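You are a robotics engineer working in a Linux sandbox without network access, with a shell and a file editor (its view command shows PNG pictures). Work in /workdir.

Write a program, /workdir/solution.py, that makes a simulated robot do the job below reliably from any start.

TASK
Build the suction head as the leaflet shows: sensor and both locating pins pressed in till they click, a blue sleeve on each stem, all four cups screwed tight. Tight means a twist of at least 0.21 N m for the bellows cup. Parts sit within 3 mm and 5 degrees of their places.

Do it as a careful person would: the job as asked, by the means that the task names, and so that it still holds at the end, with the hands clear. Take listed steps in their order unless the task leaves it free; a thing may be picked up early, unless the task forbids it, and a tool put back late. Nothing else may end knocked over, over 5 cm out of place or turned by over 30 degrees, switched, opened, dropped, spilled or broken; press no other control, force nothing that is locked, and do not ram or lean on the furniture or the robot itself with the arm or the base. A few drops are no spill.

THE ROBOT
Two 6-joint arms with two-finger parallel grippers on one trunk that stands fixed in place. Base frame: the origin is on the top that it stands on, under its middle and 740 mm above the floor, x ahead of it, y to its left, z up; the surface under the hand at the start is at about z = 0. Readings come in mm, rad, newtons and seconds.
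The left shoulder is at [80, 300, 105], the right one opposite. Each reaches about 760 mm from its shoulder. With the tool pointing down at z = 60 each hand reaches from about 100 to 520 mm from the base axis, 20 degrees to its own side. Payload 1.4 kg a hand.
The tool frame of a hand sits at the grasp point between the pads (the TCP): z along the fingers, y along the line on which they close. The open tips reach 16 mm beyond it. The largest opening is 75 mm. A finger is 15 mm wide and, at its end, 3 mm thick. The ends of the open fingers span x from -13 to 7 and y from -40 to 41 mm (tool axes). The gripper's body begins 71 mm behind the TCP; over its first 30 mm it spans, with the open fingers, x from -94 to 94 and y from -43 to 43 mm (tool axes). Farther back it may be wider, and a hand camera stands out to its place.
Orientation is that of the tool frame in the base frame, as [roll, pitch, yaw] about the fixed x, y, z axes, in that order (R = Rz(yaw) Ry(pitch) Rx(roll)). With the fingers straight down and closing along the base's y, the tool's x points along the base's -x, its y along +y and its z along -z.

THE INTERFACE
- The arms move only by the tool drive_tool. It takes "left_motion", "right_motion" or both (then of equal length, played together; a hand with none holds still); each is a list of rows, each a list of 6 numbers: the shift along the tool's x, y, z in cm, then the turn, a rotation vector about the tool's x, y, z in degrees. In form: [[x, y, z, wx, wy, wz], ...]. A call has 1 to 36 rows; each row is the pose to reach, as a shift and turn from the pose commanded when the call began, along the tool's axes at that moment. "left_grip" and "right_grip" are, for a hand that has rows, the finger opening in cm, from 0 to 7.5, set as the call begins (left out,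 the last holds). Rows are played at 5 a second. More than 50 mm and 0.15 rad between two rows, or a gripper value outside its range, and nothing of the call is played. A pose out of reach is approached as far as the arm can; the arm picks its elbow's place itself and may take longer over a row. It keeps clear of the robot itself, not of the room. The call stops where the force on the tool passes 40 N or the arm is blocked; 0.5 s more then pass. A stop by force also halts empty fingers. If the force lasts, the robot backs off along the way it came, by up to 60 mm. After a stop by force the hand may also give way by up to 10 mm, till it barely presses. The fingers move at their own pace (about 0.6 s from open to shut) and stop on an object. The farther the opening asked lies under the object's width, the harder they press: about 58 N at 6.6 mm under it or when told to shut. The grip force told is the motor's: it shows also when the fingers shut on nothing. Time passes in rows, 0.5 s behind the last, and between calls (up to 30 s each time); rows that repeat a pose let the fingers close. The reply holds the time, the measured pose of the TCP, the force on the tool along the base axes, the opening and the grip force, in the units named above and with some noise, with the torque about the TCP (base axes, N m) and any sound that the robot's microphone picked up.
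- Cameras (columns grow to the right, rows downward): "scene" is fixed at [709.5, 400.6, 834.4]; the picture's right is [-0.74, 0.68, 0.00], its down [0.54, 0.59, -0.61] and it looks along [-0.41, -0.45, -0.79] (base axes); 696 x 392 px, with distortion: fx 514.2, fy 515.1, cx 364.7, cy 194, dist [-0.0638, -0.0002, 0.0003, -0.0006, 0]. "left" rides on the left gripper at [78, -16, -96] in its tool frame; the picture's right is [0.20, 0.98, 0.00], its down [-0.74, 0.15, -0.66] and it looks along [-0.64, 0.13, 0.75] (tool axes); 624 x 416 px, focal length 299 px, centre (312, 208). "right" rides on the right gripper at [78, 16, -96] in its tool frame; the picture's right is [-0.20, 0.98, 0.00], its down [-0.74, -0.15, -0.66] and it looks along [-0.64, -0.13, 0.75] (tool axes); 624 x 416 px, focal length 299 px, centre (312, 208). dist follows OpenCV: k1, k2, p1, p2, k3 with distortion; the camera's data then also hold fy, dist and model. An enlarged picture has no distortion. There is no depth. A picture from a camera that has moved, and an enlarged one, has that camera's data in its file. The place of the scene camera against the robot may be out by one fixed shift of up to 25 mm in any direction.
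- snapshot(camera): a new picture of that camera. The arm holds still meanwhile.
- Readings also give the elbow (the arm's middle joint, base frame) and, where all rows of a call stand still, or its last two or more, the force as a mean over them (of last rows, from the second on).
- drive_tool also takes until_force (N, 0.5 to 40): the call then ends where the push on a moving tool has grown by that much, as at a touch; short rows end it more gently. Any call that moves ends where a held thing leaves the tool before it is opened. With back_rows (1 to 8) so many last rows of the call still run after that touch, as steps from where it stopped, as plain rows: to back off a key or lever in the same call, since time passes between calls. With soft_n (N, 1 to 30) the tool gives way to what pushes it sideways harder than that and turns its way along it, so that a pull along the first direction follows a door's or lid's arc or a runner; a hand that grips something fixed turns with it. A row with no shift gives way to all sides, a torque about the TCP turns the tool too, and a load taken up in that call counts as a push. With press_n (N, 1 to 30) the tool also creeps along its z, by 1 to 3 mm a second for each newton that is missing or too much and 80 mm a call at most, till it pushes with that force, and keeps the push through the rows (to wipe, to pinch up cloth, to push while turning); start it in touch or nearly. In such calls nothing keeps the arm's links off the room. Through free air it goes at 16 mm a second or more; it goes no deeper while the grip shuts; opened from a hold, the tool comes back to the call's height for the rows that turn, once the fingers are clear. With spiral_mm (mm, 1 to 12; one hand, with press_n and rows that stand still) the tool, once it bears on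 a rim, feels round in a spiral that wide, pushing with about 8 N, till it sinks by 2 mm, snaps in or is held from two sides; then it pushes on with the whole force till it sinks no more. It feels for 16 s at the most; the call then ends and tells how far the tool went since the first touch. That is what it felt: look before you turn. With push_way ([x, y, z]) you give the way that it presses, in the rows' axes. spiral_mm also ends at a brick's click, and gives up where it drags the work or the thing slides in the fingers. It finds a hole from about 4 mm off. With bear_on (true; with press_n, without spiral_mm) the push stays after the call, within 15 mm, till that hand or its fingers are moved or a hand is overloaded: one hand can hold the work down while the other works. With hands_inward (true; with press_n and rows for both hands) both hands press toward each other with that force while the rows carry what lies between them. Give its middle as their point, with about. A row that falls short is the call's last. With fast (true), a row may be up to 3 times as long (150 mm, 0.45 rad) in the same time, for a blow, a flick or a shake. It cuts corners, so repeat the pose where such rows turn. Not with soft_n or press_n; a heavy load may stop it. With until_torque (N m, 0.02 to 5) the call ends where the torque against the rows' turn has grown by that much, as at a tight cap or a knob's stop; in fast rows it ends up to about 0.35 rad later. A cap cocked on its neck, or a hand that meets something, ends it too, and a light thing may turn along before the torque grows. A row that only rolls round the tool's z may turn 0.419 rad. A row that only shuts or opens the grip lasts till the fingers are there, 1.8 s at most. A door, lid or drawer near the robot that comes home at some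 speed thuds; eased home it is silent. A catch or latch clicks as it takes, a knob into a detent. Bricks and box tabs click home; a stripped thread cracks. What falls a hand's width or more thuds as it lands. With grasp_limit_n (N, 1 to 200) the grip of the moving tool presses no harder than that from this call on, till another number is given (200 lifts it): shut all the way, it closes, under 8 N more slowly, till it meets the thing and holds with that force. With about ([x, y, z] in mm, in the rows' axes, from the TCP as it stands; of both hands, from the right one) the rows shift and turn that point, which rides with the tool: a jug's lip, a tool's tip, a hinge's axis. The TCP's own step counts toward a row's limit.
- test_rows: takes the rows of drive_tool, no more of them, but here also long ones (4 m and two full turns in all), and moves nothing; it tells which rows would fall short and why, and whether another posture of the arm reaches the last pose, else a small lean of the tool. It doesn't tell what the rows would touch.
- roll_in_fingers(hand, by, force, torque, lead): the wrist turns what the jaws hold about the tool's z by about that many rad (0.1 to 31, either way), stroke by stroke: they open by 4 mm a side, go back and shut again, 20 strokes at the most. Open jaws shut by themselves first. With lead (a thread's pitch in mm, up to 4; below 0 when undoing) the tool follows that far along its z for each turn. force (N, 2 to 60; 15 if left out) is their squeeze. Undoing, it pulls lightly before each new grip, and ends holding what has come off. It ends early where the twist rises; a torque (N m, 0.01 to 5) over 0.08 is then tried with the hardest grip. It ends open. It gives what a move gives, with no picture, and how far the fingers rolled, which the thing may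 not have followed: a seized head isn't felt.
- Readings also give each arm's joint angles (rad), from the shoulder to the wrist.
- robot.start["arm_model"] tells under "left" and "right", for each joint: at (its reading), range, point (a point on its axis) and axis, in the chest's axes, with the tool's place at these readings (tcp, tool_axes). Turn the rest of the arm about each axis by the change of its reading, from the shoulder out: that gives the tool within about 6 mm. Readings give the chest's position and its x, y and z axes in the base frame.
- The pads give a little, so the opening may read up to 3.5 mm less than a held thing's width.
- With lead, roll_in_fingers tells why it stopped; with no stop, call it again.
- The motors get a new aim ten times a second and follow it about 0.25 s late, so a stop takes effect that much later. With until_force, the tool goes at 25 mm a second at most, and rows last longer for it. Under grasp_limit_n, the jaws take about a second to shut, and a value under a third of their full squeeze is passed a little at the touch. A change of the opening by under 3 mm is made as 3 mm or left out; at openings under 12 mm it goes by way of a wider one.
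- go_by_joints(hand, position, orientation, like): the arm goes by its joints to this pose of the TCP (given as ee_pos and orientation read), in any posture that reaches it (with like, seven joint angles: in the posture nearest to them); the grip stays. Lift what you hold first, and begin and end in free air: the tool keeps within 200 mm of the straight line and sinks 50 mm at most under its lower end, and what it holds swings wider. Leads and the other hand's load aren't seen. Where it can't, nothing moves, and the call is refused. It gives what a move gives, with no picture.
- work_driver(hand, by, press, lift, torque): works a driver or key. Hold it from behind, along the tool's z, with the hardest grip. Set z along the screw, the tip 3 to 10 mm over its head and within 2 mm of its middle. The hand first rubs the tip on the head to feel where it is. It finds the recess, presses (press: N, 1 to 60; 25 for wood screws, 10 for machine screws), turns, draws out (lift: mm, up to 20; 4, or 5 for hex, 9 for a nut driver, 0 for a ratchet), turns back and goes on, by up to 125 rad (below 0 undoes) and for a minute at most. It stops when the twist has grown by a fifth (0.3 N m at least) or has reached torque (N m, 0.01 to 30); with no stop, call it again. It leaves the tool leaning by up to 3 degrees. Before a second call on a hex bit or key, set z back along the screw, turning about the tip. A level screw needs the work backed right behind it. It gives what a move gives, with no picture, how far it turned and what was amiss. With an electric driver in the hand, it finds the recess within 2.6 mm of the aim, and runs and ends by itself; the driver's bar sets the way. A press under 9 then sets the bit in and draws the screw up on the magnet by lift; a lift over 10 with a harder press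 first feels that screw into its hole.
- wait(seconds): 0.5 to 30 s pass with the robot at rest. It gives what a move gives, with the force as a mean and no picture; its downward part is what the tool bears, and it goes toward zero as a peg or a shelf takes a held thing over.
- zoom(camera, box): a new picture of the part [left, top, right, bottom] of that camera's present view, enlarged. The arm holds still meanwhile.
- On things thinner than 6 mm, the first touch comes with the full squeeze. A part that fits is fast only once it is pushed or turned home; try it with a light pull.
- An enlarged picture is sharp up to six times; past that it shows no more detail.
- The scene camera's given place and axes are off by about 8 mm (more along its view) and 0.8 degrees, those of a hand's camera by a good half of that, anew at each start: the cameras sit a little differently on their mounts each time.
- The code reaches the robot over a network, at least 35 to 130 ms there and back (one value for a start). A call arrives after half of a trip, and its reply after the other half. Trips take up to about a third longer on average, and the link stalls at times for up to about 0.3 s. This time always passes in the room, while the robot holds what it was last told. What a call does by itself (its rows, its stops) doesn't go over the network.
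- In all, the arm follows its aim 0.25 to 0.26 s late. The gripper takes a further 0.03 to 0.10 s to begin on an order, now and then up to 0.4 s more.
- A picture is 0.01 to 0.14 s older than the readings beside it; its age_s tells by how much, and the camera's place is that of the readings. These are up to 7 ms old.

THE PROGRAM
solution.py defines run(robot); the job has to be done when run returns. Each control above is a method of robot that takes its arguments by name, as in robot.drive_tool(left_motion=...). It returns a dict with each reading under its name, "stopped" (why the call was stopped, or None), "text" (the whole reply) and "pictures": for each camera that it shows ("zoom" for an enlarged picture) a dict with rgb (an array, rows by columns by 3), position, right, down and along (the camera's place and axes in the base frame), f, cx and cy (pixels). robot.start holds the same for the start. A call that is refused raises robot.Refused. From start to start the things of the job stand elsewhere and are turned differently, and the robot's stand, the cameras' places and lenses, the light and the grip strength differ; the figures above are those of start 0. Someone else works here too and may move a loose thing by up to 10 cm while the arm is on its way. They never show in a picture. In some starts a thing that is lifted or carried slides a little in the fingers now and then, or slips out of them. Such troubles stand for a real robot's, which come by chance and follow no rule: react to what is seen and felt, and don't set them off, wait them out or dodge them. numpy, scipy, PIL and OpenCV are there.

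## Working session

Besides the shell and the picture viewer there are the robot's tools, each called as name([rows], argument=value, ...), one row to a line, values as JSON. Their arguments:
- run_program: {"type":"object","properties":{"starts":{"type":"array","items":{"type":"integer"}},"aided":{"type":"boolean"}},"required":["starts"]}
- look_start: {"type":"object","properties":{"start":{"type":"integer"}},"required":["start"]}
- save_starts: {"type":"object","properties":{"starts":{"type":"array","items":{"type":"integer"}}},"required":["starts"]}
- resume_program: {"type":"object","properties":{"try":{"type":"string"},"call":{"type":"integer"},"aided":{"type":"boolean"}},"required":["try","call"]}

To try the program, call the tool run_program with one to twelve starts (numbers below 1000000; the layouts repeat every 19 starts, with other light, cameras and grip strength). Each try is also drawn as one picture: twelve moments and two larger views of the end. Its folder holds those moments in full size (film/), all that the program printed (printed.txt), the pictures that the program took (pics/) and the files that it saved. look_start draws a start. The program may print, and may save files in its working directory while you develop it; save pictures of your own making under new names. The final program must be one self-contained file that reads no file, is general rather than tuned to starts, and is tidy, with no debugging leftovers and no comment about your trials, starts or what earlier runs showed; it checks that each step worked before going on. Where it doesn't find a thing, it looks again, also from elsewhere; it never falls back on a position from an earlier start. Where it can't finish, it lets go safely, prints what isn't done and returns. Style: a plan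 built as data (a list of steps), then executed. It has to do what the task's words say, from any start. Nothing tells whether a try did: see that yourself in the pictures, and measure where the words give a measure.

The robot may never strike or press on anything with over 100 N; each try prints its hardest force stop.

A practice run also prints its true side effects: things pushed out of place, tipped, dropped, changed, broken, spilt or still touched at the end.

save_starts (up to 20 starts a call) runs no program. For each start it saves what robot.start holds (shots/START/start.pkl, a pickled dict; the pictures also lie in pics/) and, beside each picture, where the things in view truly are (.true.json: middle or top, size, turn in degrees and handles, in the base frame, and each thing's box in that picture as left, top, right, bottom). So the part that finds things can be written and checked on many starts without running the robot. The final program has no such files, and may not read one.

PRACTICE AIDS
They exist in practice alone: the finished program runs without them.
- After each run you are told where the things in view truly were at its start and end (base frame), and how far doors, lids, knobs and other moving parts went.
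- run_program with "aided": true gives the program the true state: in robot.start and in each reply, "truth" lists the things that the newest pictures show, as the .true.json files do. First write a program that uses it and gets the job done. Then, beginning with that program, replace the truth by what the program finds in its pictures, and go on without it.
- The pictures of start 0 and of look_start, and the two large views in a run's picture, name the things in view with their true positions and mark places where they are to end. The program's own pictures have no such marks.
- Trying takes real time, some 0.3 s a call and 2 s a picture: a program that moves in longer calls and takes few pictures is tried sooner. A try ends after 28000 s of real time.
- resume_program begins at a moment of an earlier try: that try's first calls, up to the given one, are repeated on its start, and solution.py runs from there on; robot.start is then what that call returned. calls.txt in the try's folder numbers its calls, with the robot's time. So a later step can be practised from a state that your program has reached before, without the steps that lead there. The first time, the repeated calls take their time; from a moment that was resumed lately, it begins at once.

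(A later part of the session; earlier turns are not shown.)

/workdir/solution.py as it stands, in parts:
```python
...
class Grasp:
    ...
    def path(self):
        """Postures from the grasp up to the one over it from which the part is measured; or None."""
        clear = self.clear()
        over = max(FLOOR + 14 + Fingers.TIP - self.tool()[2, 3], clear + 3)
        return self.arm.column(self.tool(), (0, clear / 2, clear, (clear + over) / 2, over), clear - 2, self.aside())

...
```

run_program(starts=[504,505,506,507,508,509,510,511,512,513,514,515])

```text
start 504: the program ran to its end; ended at 1350 s after 663 calls; force stops 0; side effects: none; picture: runs/070_start504/film.png
truly, at the start (base frame, mm): spacer sleeve middle [165.0, -223.0, 11.0], turned -25.0 degrees; spacer sleeve middle [251.0, -133.0, 11.0], turned -75.0 degrees; spacer sleeve middle [312.0, -317.0, 11.0], turned -71.0 degrees; spacer sleeve middle [430.0, -352.0, 11.0], turned -41.0 degrees; bellows cup middle [136.0, -69.0, 19.0], turned -113.0 degrees; bellows cup middle [69.0, -83.0, 19.0], turned -149.0 degrees; bellows cup middle [508.0, -450.0, 19.0], turned -113.0 degrees; bellows cup middle [572.0, -415.0, 19.0], turned -135.0 degrees; locating pin middle [509.0, -213.0, 37.0], turned -148.0 degrees; locating pin middle [567.0, -306.0, 37.0], turned -148.0 degrees; part sensor middle [538.0, -259.0, 36.0], turned -148.0 degrees; leaflet middle [535.0, 23.0, 133.0], turned -45.0 degrees
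truly, at the end (base frame, mm): spacer sleeve middle [382.0, -265.0, 69.0], turned -4.0 degrees; spacer sleeve middle [433.0, -215.0, 69.0], turned 25.0 degrees; spacer sleeve middle [336.0, -118.0, 69.0], turned 15.0 degrees; spacer sleeve middle [285.0, -170.0, 69.0], turned 11.0 degrees; bellows cup middle [286.0, -170.0, 98.0], turned -60.0 degrees; bellows cup middle [337.0, -119.0, 98.0], turned -47.0 degrees; bellows cup middle [382.0, -266.0, 98.0], turned 29.0 degrees; bellows cup middle [433.0, -215.0, 98.0], turned -49.0 degrees; locating pin middle [329.0, -222.0, 75.0], turned 2.0 degrees; locating pin middle [389.0, -163.0, 75.0], turned -168.0 degrees; part sensor middle [359.0, -192.0, 74.0], turned -154.0 degrees; pin holder middle [538.0, -259.0, 10.0], turned -58.0 degrees; leaflet middle [535.0, 23.0, 133.0], turned -45.0 degrees
The locating pin has slid by 16 mm in the fingers.
The suction head is built.

start 505: the program ran to its end; ended at 1286 s after 644 calls; force stops 0; side effects: none; picture: runs/070_start505/film.png
truly, at the start (base frame, mm): spacer sleeve middle [149.0, -120.0, 11.0], turned -73.0 degrees; spacer sleeve middle [307.0, -35.0, 11.0], turned -55.0 degrees; spacer sleeve middle [302.0, -394.0, 11.0], turned -73.0 degrees; spacer sleeve middle [342.0, -326.0, 11.0], turned -33.0 degrees; bellows cup middle [49.0, -129.0, 19.0], turned -123.0 degrees; bellows cup middle [114.0, -9.0, 19.0], turned -171.0 degrees; bellows cup middle [359.0, -447.0, 19.0], turned -147.0 degrees; bellows cup middle [530.0, -407.0, 19.0], turned -152.0 degrees; locating pin middle [489.0, -251.0, 37.0], turned -129.0 degrees; locating pin middle [574.0, -320.0, 37.0], turned -129.0 degrees; part sensor middle [531.0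, -286.0, 36.0], turned -129.0 degrees; leaflet middle [558.0, -62.0, 133.0], turned -42.0 degrees
truly, at the end (base frame, mm): spacer sleeve middle [285.0, -169.0, 69.0], turned -96.0 degrees; spacer sleeve middle [382.0, -265.0, 69.0], turned -163.0 degrees; spacer sleeve middle [336.0, -119.0, 69.0], turned -63.0 degrees; spacer sleeve middle [433.0, -215.0, 69.0], turned -15.0 degrees; bellows cup middle [382.0, -266.0, 98.0], turned -143.0 degrees; bellows cup middle [337.0, -119.0, 98.0], turned -104.0 degrees; bellows cup middle [286.0, -170.0, 98.0], turned 6.0 degrees; bellows cup middle [433.0, -215.0, 98.0], turned 84.0 degrees; locating pin middle [330.0, -222.0, 75.0], turned 89.0 degrees; locating pin middle [389.0, -163.0, 75.0], turned -139.0 degrees; part sensor middle [359.0, -192.0, 74.0], turned 1.0 degrees; pin holder middle [531.0, -286.0, 10.0], turned -39.0 degrees
The suction head is built.

start 506: the program ran to its end; ended at 1339 s after 662 calls; force stops 0; side effects: none; picture: runs/070_start506/film.png
truly, at the start (base frame, mm): spacer sleeve middle [148.0, -184.0, 11.0], turned -84.0 degrees; spacer sleeve middle [292.0, -149.0, 11.0], turned -114.0 degrees; spacer sleeve middle [306.0, -356.0, 11.0], turned -84.0 degrees; spacer sleeve middle [351.0, -433.0, 11.0], turned -85.0 degrees; bellows cup middle [169.0, 5.0, 19.0], turned -170.0 degrees; bellows cup middle [372.0, 12.0, 19.0], turned 145.0 degrees; bellows cup middle [169.0, -429.0, 19.0], turned -162.0 degrees; bellows cup middle [259.0, -529.0, 19.0], turned 143.0 degrees; locating pin middle [472.0, -465.0, 37.0], turned 164.0 degrees; locating pin middle [440.0, -571.0, 37.0], turned 164.0 degrees; part sensor middle [456.0, -518.0,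 36.0], turned 164.0 degrees; pin holder middle [456.0, -518.0, 10.0], turned -106.0 degrees
truly, at the end (base frame, mm): spacer sleeve middle [404.0, -173.0, 69.0], turned 0.0 degrees; spacer sleeve middle [404.0, -307.0, 69.0], turned 45.0 degrees; spacer sleeve middle [332.0, -308.0, 69.0], turned 39.0 degrees; spacer sleeve middle [332.0, -172.0, 69.0], turned -26.0 degrees; bellows cup middle [332.0, -172.0, 98.0], turned -123.0 degrees; bellows cup middle [404.0, -308.0, 98.0], turned 177.0 degrees; bellows cup middle [332.0, -308.0, 98.0], turned -115.0 degrees; bellows cup middle [404.0, -172.0, 98.0], turned -83.0 degrees; locating pin middle [326.0, -240.0, 75.0], turned -155.0 degrees; locating pin middle [410.0, -240.0, 75.0], turned -175.0 degrees; part sensor middle [368.0, -240.0, 74.0], turned -165.0 degrees; pin holder middle [456.0, -518.0, 10.0], turned -107.0 degrees
Trying again to screw cup 2 tight: the cup is not as it was.
The suction head is built.

start 507: the program ran to its end; ended at 1341 s after 666 calls; force stops 0; side effects: none; picture: runs/070_start507/film.png
truly, at the start (base frame, mm): spacer sleeve middle [201.0, -177.0, 11.0], turned -70.0 degrees; spacer sleeve middle [249.0, -192.0, 11.0], turned -12.0 degrees; spacer sleeve middle [308.0, -381.0, 11.0], turned -26.0 degrees; spacer sleeve middle [500.0, -329.0, 11.0], turned -42.0 degrees; bellows cup middle [151.0, -199.0, 19.0], turned -117.0 degrees; bellows cup middle [120.0, -88.0, 19.0], turned -133.0 degrees; bellows cup middle [460.0, -494.0, 19.0], turned -172.0 degrees; bellows cup middle [543.0, -447.0, 19.0], turned -140.0 degrees; locating pin middle [581.0, -270.0, 37.0], turned -131.0 degrees; locating pin middle [664.0, -342.0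, 37.0], turned -131.0 degrees; part sensor middle [623.0, -306.0, 36.0], turned -131.0 degrees; leaflet middle [433.0, -17.0, 133.0], turned -32.0 degrees
truly, at the end (base frame, mm): spacer sleeve middle [433.0, -215.0, 69.0], turned 2.0 degrees; bellows cup middle [337.0, -119.0, 98.0], turned -79.0 degrees; bellows cup middle [286.0, -170.0, 98.0], turned -79.0 degrees; bellows cup middle [382.0, -266.0, 98.0], turned -15.0 degrees; bellows cup middle [433.0, -215.0, 98.0], turned -88.0 degrees; locating pin middle [330.0, -222.0, 75.0], turned -90.0 degrees; locating pin middle [389.0, -163.0, 75.0], turned -171.0 degrees; part sensor middle [359.0, -192.0, 74.0], turned -104.0 degrees; leaflet middle [433.0, -17.0, 133.0], turned -32.0 degrees
The suction head is built.

start 508: the program ran to its end; ended at 1246 s after 608 calls; force stops 0; side effects: none; picture: runs/070_start508/film.png
truly, at the start (base frame, mm): spacer sleeve middle [263.0, -201.0, 11.0], turned -44.0 degrees; spacer sleeve middle [161.0, -112.0, 11.0], turned -76.0 degrees; spacer sleeve middle [373.0, -405.0, 11.0], turned -69.0 degrees; spacer sleeve middle [435.0, -376.0, 11.0], turned -76.0 degrees; bellows cup middle [84.0, -90.0, 19.0], turned -157.0 degrees; bellows cup middle [252.0, -8.0, 19.0], turned -168.0 degrees; bellows cup middle [361.0, -497.0, 19.0], turned -100.0 degrees; bellows cup middle [456.0, -445.0, 19.0], turned -153.0 degrees; locating pin middle [475.0, -221.0, 37.0], turned -104.0 degrees; locating pin middle [581.0, -248.0, 37.0], turned -104.0 degrees; part sensor middle [528.0, -234.0, 36.0], turned -104.0 degrees; pin holder middle [528.0, -234.0, 10.0], turned -14.0 degrees; leaflet middle [535.0, 19.0, 133.0], turned -43.0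 degrees
truly, at the end (base frame, mm): spacer sleeve middle [433.0, -215.0, 69.0], turned -24.0 degrees; spacer sleeve middle [382.0, -265.0, 69.0], turned -90.0 degrees; bellows cup middle [433.0, -215.0, 98.0], turned 174.0 degrees; bellows cup middle [337.0, -119.0, 98.0], turned -97.0 degrees; bellows cup middle [286.0, -170.0, 98.0], turned 56.0 degrees; bellows cup middle [382.0, -266.0, 98.0], turned -104.0 degrees; locating pin middle [330.0, -222.0, 75.0], turned 166.0 degrees; locating pin middle [389.0, -163.0, 75.0], turned -75.0 degrees; part sensor middle [359.0, -192.0, 74.0], turned 31.0 degrees; leaflet middle [535.0, 19.0, 133.0], turned -43.0 degrees; pin holder middle [528.0, -234.0, 10.0], turned -14.0 degrees
The cup has slid by 4 mm in the fingers.
The suction head is built.

start 509: the program ran to its end; ended at 1410 s after 732 calls; force stops 0; side effects: none; picture: runs/070_start509/film.png
truly, at the start (base frame, mm): spacer sleeve middle [196.0, -147.0, 11.0], turned -74.0 degrees; spacer sleeve middle [255.0, -95.0, 11.0], turned -18.0 degrees; spacer sleeve middle [473.0, -392.0, 11.0], turned -76.0 degrees; spacer sleeve middle [432.0, -322.0, 11.0], turned -20.0 degrees; bellows cup middle [119.0, -174.0, 19.0], turned -173.0 degrees; bellows cup middle [306.0, -22.0, 19.0], turned -160.0 degrees; bellows cup middle [587.0, -414.0, 19.0], turned -107.0 degrees; bellows cup middle [525.0, -453.0, 19.0], turned -162.0 degrees; locating pin middle [475.0, -232.0, 37.0], turned -104.0 degrees; locating pin middle [582.0, -258.0, 37.0], turned -104.0 degrees; part sensor middle [528.0, -245.0, 36.0], turned -104.0 degrees; leaflet middle [517.0, 34.0, 133.0], turned -44.0 degrees
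truly, at the end (base frame, mm): spacer sleeve middle [286.0, -169.0, 69.0], turned -115.0 degrees; spacer sleeve middle [432.0, -215.0, 69.0], turned 115.0 degrees; spacer sleeve middle [381.0, -266.0, 69.0], turned -98.0 degrees; spacer sleeve middle [337.0, -119.0, 69.0], turned 58.0 degrees; bellows cup middle [286.0, -170.0, 98.0], turned -91.0 degrees; bellows cup middle [337.0, -119.0, 98.0], turned -127.0 degrees; bellows cup middle [433.0, -215.0, 98.0], turned -30.0 degrees; bellows cup middle [382.0, -266.0, 98.0], turned 3.0 degrees; locating pin middle [330.0, -222.0, 75.0], turned -166.0 degrees; locating pin middle [389.0, -163.0, 75.0], turned -72.0 degrees; part sensor middle [359.0, -192.0, 74.0], turned 35.0 degrees; leaflet middle [517.0, 34.0, 133.0], turned -44.0 degrees; pin holder middle [528.0, -245.0, 10.0], turned -14.0 degrees
The suction head is built.

start 510: the program ran to its end; ended at 1274 s after 621 calls; force stops 0; side effects: none; picture: runs/070_start510/film.png
truly, at the start (base frame, mm): spacer sleeve middle [218.0, -185.0, 11.0], turned -41.0 degrees; spacer sleeve middle [156.0, -136.0, 11.0], turned -82.0 degrees; spacer sleeve middle [329.0, -302.0, 11.0], turned -56.0 degrees; spacer sleeve middle [368.0, -341.0, 11.0], turned -34.0 degrees; bellows cup middle [71.0, -103.0, 19.0], turned -111.0 degrees; bellows cup middle [169.0, 20.0, 19.0], turned -126.0 degrees; bellows cup middle [425.0, -510.0, 19.0], turned -168.0 degrees; bellows cup middle [509.0, -383.0, 19.0], turned -165.0 degrees; locating pin middle [553.0, -318.0, 37.0], turned -132.0 degrees; locating pin middle [635.0, -391.0, 37.0], turned -132.0 degrees; part sensor middle [594.0, -354.0, 36.0], turned -132.0 degrees; leaflet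 middle [456.0, -16.0, 133.0], turned -57.0 degrees
truly, at the end (base frame, mm): spacer sleeve middle [433.0, -214.0, 69.0], turned 103.0 degrees; spacer sleeve middle [285.0, -170.0, 69.0], turned -100.0 degrees; spacer sleeve middle [381.0, -266.0, 69.0], turned 63.0 degrees; spacer sleeve middle [337.0, -119.0, 69.0], turned 70.0 degrees; bellows cup middle [337.0, -119.0, 98.0], turned -44.0 degrees; bellows cup middle [286.0, -170.0, 98.0], turned -74.0 degrees; bellows cup middle [382.0, -266.0, 98.0], turned -144.0 degrees; bellows cup middle [433.0, -215.0, 98.0], turned -54.0 degrees; locating pin middle [329.0, -222.0, 75.0], turned -130.0 degrees; locating pin middle [389.0, -162.0, 75.0], turned -175.0 degrees; part sensor middle [359.0, -192.0, 74.0], turned -89.0 degrees; leaflet middle [456.0, -16.0, 133.0], turned -57.0 degrees
Trying again to screw cup 1 tight: the cup is not as it was.
The suction head is built.

start 511: the program ran to its end; ended at 1327 s after 689 calls; force stops 0; side effects: none; picture: runs/070_start511/film.png
truly, at the start (base frame, mm): spacer sleeve middle [404.0, 0.0, 11.0], turned -57.0 degrees; spacer sleeve middle [277.0, -118.0, 11.0], turned -121.0 degrees; spacer sleeve middle [229.0, -436.0, 11.0], turned -127.0 degrees; spacer sleeve middle [295.0, -363.0, 11.0], turned -62.0 degrees; bellows cup middle [166.0, -113.0, 19.0], turned -141.0 degrees; bellows cup middle [339.0, 28.0, 19.0], turned -163.0 degrees; bellows cup middle [293.0, -493.0, 19.0], turned 166.0 degrees; bellows cup middle [421.0, -391.0, 19.0], turned 173.0 degrees; locating pin middle [502.0, -442.0, 37.0], turned 173.0 degrees; locating pin middle [489.0, -551.0, 37.0], turned 173.0 degrees; part sensor middle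 [495.0, -496.0, 36.0], turned 173.0 degrees; pin holder middle [495.0, -496.0, 10.0], turned -97.0 degrees; leaflet middle [582.0, -66.0, 133.0], turned -92.0 degrees
truly, at the end (base frame, mm): spacer sleeve middle [404.0, -308.0, 69.0], turned -56.0 degrees; spacer sleeve middle [331.0, -172.0, 69.0], turned -167.0 degrees; spacer sleeve middle [404.0, -172.0, 69.0], turned -75.0 degrees; spacer sleeve middle [332.0, -308.0, 69.0], turned 26.0 degrees; bellows cup middle [404.0, -172.0, 98.0], turned -104.0 degrees; bellows cup middle [404.0, -308.0, 98.0], turned 126.0 degrees; bellows cup middle [332.0, -172.0, 98.0], turned -45.0 degrees; bellows cup middle [332.0, -308.0, 98.0], turned -153.0 degrees; locating pin middle [326.0, -240.0, 75.0], turned -160.0 degrees; locating pin middle [410.0, -240.0, 75.0], turned -166.0 degrees; part sensor middle [368.0, -240.0, 74.0], turned -166.0 degrees; pin holder middle [495.0, -496.0, 10.0], turned -97.0 degrees
The suction head is built.

start 512: the program ran to its end; ended at 1282 s after 670 calls; force stops 0; side effects: none; picture: runs/070_start512/film.png
truly, at the start (base frame, mm): spacer sleeve middle [353.0, 398.0, 11.0], turned -63.0 degrees; spacer sleeve middle [147.0, 101.0, 11.0], turned -73.0 degrees; spacer sleeve middle [226.0, 30.0, 11.0], turned -84.0 degrees; bellows cup middle [231.0, 470.0, 19.0], turned 172.0 degrees; bellows cup middle [297.0, 490.0, 19.0], turned -166.0 degrees; bellows cup middle [143.0, 47.0, 19.0], turned -147.0 degrees; bellows cup middle [438.0, -49.0, 19.0], turned 169.0 degrees; locating pin middle [413.0, 131.0, 37.0], turned -163.0 degrees; locating pin middle [445.0, 26.0, 37.0], turned -163.0 degrees; part sensor middle [429.0, 79.0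, 36.0], turned -163.0 degrees; leaflet middle [594.0, 286.0, 133.0], turned -89.0 degrees; pin holder middle [429.0, 79.0, 10.0], turned -73.0 degrees
truly, at the end (base frame, mm): spacer sleeve middle [354.0, 143.0, 69.0], turned 171.0 degrees; spacer sleeve middle [282.0, 142.0, 69.0], turned -166.0 degrees; bellows cup middle [282.0, 142.0, 98.0], turned 112.0 degrees; bellows cup middle [282.0, 278.0, 98.0], turned -116.0 degrees; bellows cup middle [354.0, 278.0, 98.0], turned 8.0 degrees; bellows cup middle [354.0, 142.0, 98.0], turned -130.0 degrees; locating pin middle [276.0, 210.0, 75.0], turned 82.0 degrees; locating pin middle [360.0, 210.0, 75.0], turned -32.0 degrees; part sensor middle [318.0, 210.0, 74.0], turned 169.0 degrees; leaflet middle [594.0, 286.0, 133.0], turned -89.0 degrees; pin holder middle [429.0, 79.0, 10.0], turned -73.0 degrees
The suction head is built.

start 513: the program ran to its end; ended at 1441 s after 703 calls; force stops 0; side effects: none; picture: runs/070_start513/film.png
truly, at the start (base frame, mm): spacer sleeve middle [498.0, 76.0, 11.0], turned 171.0 degrees; spacer sleeve middle [538.0, -44.0, 11.0], turned -178.0 degrees; spacer sleeve middle [278.0, 68.0, 11.0], turned -176.0 degrees; spacer sleeve middle [211.0, 36.0, 11.0], turned -164.0 degrees; bellows cup middle [623.0, 10.0, 19.0], turned 122.0 degrees; bellows cup middle [616.0, -59.0, 19.0], turned 78.0 degrees; bellows cup middle [181.0, 94.0, 19.0], turned 69.0 degrees; bellows cup middle [87.0, 72.0, 19.0], turned 54.0 degrees; locating pin middle [260.0, -161.0, 37.0], turned 73.0 degrees; locating pin middle [154.0, -129.0, 37.0], turned 73.0 degrees; part sensor middle [207.0, -145.0, 36.0], turned 73.0 degrees; leaflet middle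 [436.0, -341.0, 133.0], turned -177.0 degrees; pin holder middle [207.0, -145.0, 10.0], turned 163.0 degrees
truly, at the end (base frame, mm): spacer sleeve middle [292.0, -104.0, 69.0], turned -162.0 degrees; spacer sleeve middle [292.0, -32.0, 69.0], turned 167.0 degrees; spacer sleeve middle [428.0, -31.0, 69.0], turned 42.0 degrees; spacer sleeve middle [428.0, -104.0, 69.0], turned 75.0 degrees; bellows cup middle [292.0, -104.0, 98.0], turned 174.0 degrees; bellows cup middle [292.0, -32.0, 98.0], turned 139.0 degrees; bellows cup middle [428.0, -32.0, 98.0], turned 68.0 degrees; bellows cup middle [428.0, -104.0, 98.0], turned 39.0 degrees; locating pin middle [360.0, -110.0, 75.0], turned 0.0 degrees; locating pin middle [360.0, -26.0, 75.0], turned 146.0 degrees; part sensor middle [360.0, -68.0, 74.0], turned -18.0 degrees; pin holder middle [207.0, -145.0, 10.0], turned 163.0 degrees; leaflet middle [436.0, -341.0, 133.0], turned -177.0 degrees
Trying again to screw cup 4 tight: the cup is no longer under the fingers.
The cup has slid by 20 mm in the fingers.
The suction head is built.

start 514: the program ran to its end; ended at 1274 s after 685 calls; force stops 0; side effects: none; picture: runs/070_start514/film.png
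truly, at the start (base frame, mm): spacer sleeve middle [245.0, -185.0, 11.0], turned -81.0 degrees; spacer sleeve middle [172.0, -136.0, 11.0], turned -111.0 degrees; spacer sleeve middle [320.0, -530.0, 11.0], turned -102.0 degrees; spacer sleeve middle [255.0, -426.0, 11.0], turned -53.0 degrees; bellows cup middle [366.0, -139.0, 19.0], turned 153.0 degrees; bellows cup middle [379.0, 14.0, 19.0], turned 179.0 degrees; bellows cup middle [177.0, -436.0, 19.0], turned -159.0 degrees; bellows cup middle [211.0, -547.0, 19.0], turned 164.0 degrees; locating pin middle [418.0, -363.0, 37.0], turned 162.0 degrees; locating pin middle [384.0, -468.0, 37.0], turned 162.0 degrees; part sensor middle [401.0, -416.0, 36.0], turned 162.0 degrees; pin holder middle [401.0, -416.0, 10.0], turned -108.0 degrees
truly, at the end (base frame, mm): spacer sleeve middle [354.0, -358.0, 69.0], turned 168.0 degrees; spacer sleeve middle [282.0, -221.0, 69.0], turned -160.0 degrees; spacer sleeve middle [353.0, -222.0, 69.0], turned -48.0 degrees; spacer sleeve middle [282.0, -358.0, 69.0], turned 3.0 degrees; bellows cup middle [282.0, -222.0, 98.0], turned -121.0 degrees; bellows cup middle [354.0, -358.0, 98.0], turned -147.0 degrees; bellows cup middle [282.0, -358.0, 98.0], turned -119.0 degrees; bellows cup middle [354.0, -222.0, 98.0], turned -53.0 degrees; locating pin middle [360.0, -290.0, 76.0], turned -134.0 degrees; locating pin middle [276.0, -290.0, 75.0], turned -53.0 degrees; part sensor middle [318.0, -290.0, 74.0], turned -162.0 degrees; pin holder middle [401.0, -416.0, 10.0], turned -108.0 degrees
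The suction head is built.

start 515: the program ran to its end; ended at 1346 s after 701 calls; force stops 0; side effects: none; picture: runs/070_start515/film.png
truly, at the start (base frame, mm): spacer sleeve middle [222.0, -119.0, 11.0], turned -46.0 degrees; spacer sleeve middle [286.0, -8.0, 11.0], turned -46.0 degrees; spacer sleeve middle [368.0, -359.0, 11.0], turned -51.0 degrees; spacer sleeve middle [434.0, -344.0, 11.0], turned -47.0 degrees; bellows cup middle [65.0, -66.0, 19.0], turned -127.0 degrees; bellows cup middle [200.0, 16.0, 19.0], turned -150.0 degrees; bellows cup middle [415.0, -467.0, 19.0], turned -100.0 degrees; bellows cup middle [570.0, -404.0, 19.0], turned -159.0 degrees; locating pin middle [490.0, -239.0, 37.0], turned -133.0 degrees; locating pin middle [570.0, -313.0, 37.0], turned -133.0 degrees; part sensor middle [530.0, -276.0, 36.0], turned -133.0 degrees; leaflet middle [490.0, 12.0, 133.0], turned -49.0 degrees
truly, at the end (base frame, mm): spacer sleeve middle [381.0, -265.0, 69.0], turned -149.0 degrees; spacer sleeve middle [433.0, -215.0, 69.0], turned 81.0 degrees; spacer sleeve middle [336.0, -118.0, 69.0], turned 10.0 degrees; spacer sleeve middle [285.0, -170.0, 69.0], turned 3.0 degrees; bellows cup middle [382.0, -266.0, 98.0], turned 162.0 degrees; bellows cup middle [337.0, -119.0, 98.0], turned -32.0 degrees; bellows cup middle [286.0, -170.0, 98.0], turned 50.0 degrees; bellows cup middle [433.0, -215.0, 98.0], turned -88.0 degrees; locating pin middle [330.0, -222.0, 75.0], turned 154.0 degrees; locating pin middle [389.0, -163.0, 75.0], turned -145.0 degrees; part sensor middle [359.0, -192.0, 74.0], turned -5.0 degrees; leaflet middle [490.0, 12.0, 133.0], turned -49.0 degrees; pin holder middle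 [530.0, -276.0, 10.0], turned -43.0 degrees
The suction head is built.
```

```bash
cd /workdir; cmp solution.py final_070.py; python - <<'E'
import glob,os,cv2,numpy as np
rows=[]
for s in (507,508,512):
    fs=sorted(glob.glob(f'runs/070_start{s}/pics/*.png'),key=lambda f:int(os.path.basename(f).split('_')[0]))
    idx=[int(os.path.basename(f).split('_')[0]) for f in fs]
    # the check after each tightening: first zoom after a long gap of calls
    picks=[fs[i+1] for i in range(1,len(fs)-1) if idx[i]-idx[i-1]>24 and 'zoom' in fs[i+1]][-4:]
    ims=[]
    for f in picks:
        im=cv2.resize(cv2.imread(f),(390,260),interpolation=cv2.INTER_AREA);cv2.putText(im,f'{s} {os.path.basename(f)[:3]}',(4,18),0,0.6,(0,255,255),2);ims.append(im)
    while len(ims)<4: ims.append(np.zeros((260,390,3),np.uint8))
    rows.append(np.hstack(ims))
cv2.imwrite('v/b.png',np.vstack(rows))
E
```

```text
(no output)
```

View /workdir/v/b.png

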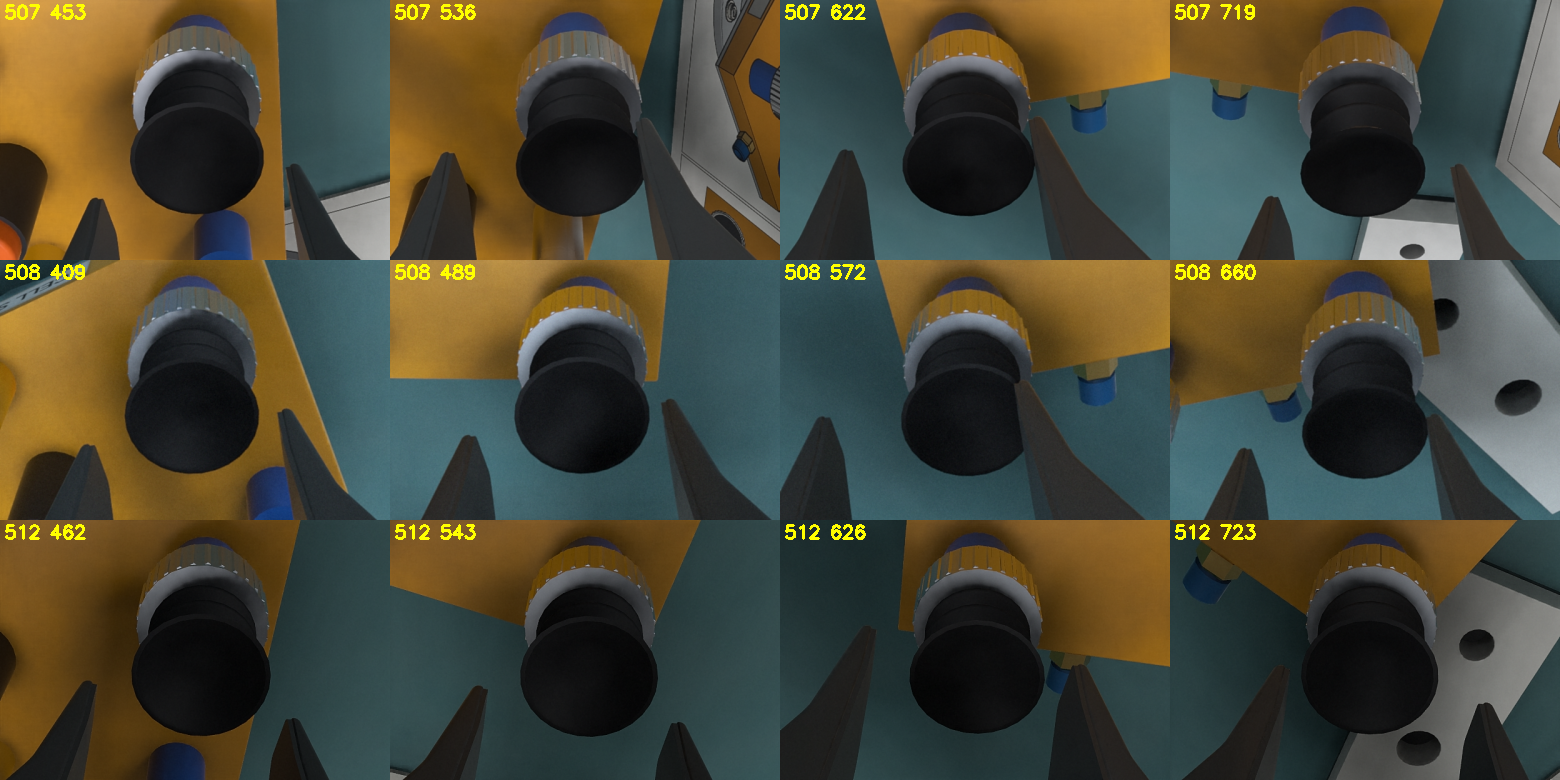

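```bash
cd /workdir && sed -n 1,32p solution.py; grep -n "#" solution.py | grep -v "# ----" | cut -c1-170; grep -n "open(\|pickle\|truth\|print(" solution.py | cut -c1-150
```

```text
"""Builds the suction head: sensor, two locating pins, four sleeves, four cups.

Lengths are in mm and angles in rad. A pose is a 4 x 4 matrix. Every part is found with the
scene camera, measured with the hand camera before the grip and again in the fingers, and
lined up with the plate as the same camera sees it.
"""
import functools
import itertools
import re
from contextlib import suppress
from dataclasses import dataclass

import cv2
import numpy as np
from scipy.sparse.csgraph import dijkstra
from scipy.spatial.transform import Rotation

UP = np.array([0.0, 0.0, 1.0])
DEG = np.pi / 180


class Setback(Exception):
    """An attempt that did not work; it may be made again."""


class Stop(Setback):
    """A move that ended before its last row."""


# ---------------------------------------------------------------- poses

def turn(axis, angle):
226:# The leaflet's sheet leans on a stand; each drawing is its middle and size on the sheet, and how orange it is.
502:# A posture is six angles: swing, shoulder, elbow, wrist pitch, wrist tilt, roll.
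708:    # A mark is (feature, points of a thing, weight): what the picture has to show at these points.
1082:# What calibration finds: the joints' offsets, the tool's residual pose, and how the whole arm is
1083:# shifted and turned about the place that its TCP has in the reference posture.
1184:    # -- moving
1283:    # -- looking
1364:    # -- getting about
1421:    # -- looking round
1592:    # -- measuring
2089:        with suppress(Stop):  # a part that hangs lower than is known touches down early
2365:    # -- going on after a setback
2459:    except Exception as fault:  # whatever ends the work, the hand still has to let go and get clear
360:    def is_open(self, pixels):
396:        return pixels, np.c_[-along[:, 1], along[:, 0]], self.is_open(pixels) & (seen[:, 2] > 15)
1762:                print(f"The {kind.name} has slid by {norm(slid.x[:3]):.0f} mm in the fingers.")
2409:                print(f"Trying again to {step.words}: {setback}.")
2460:        print(f"Stopped: {fault}. Not done: {', '.join(step.words for step in undone)}.")
2466:            print(f"The hand is not clear yet: {setback}.")
2468:        print("The suction head is built.")
```

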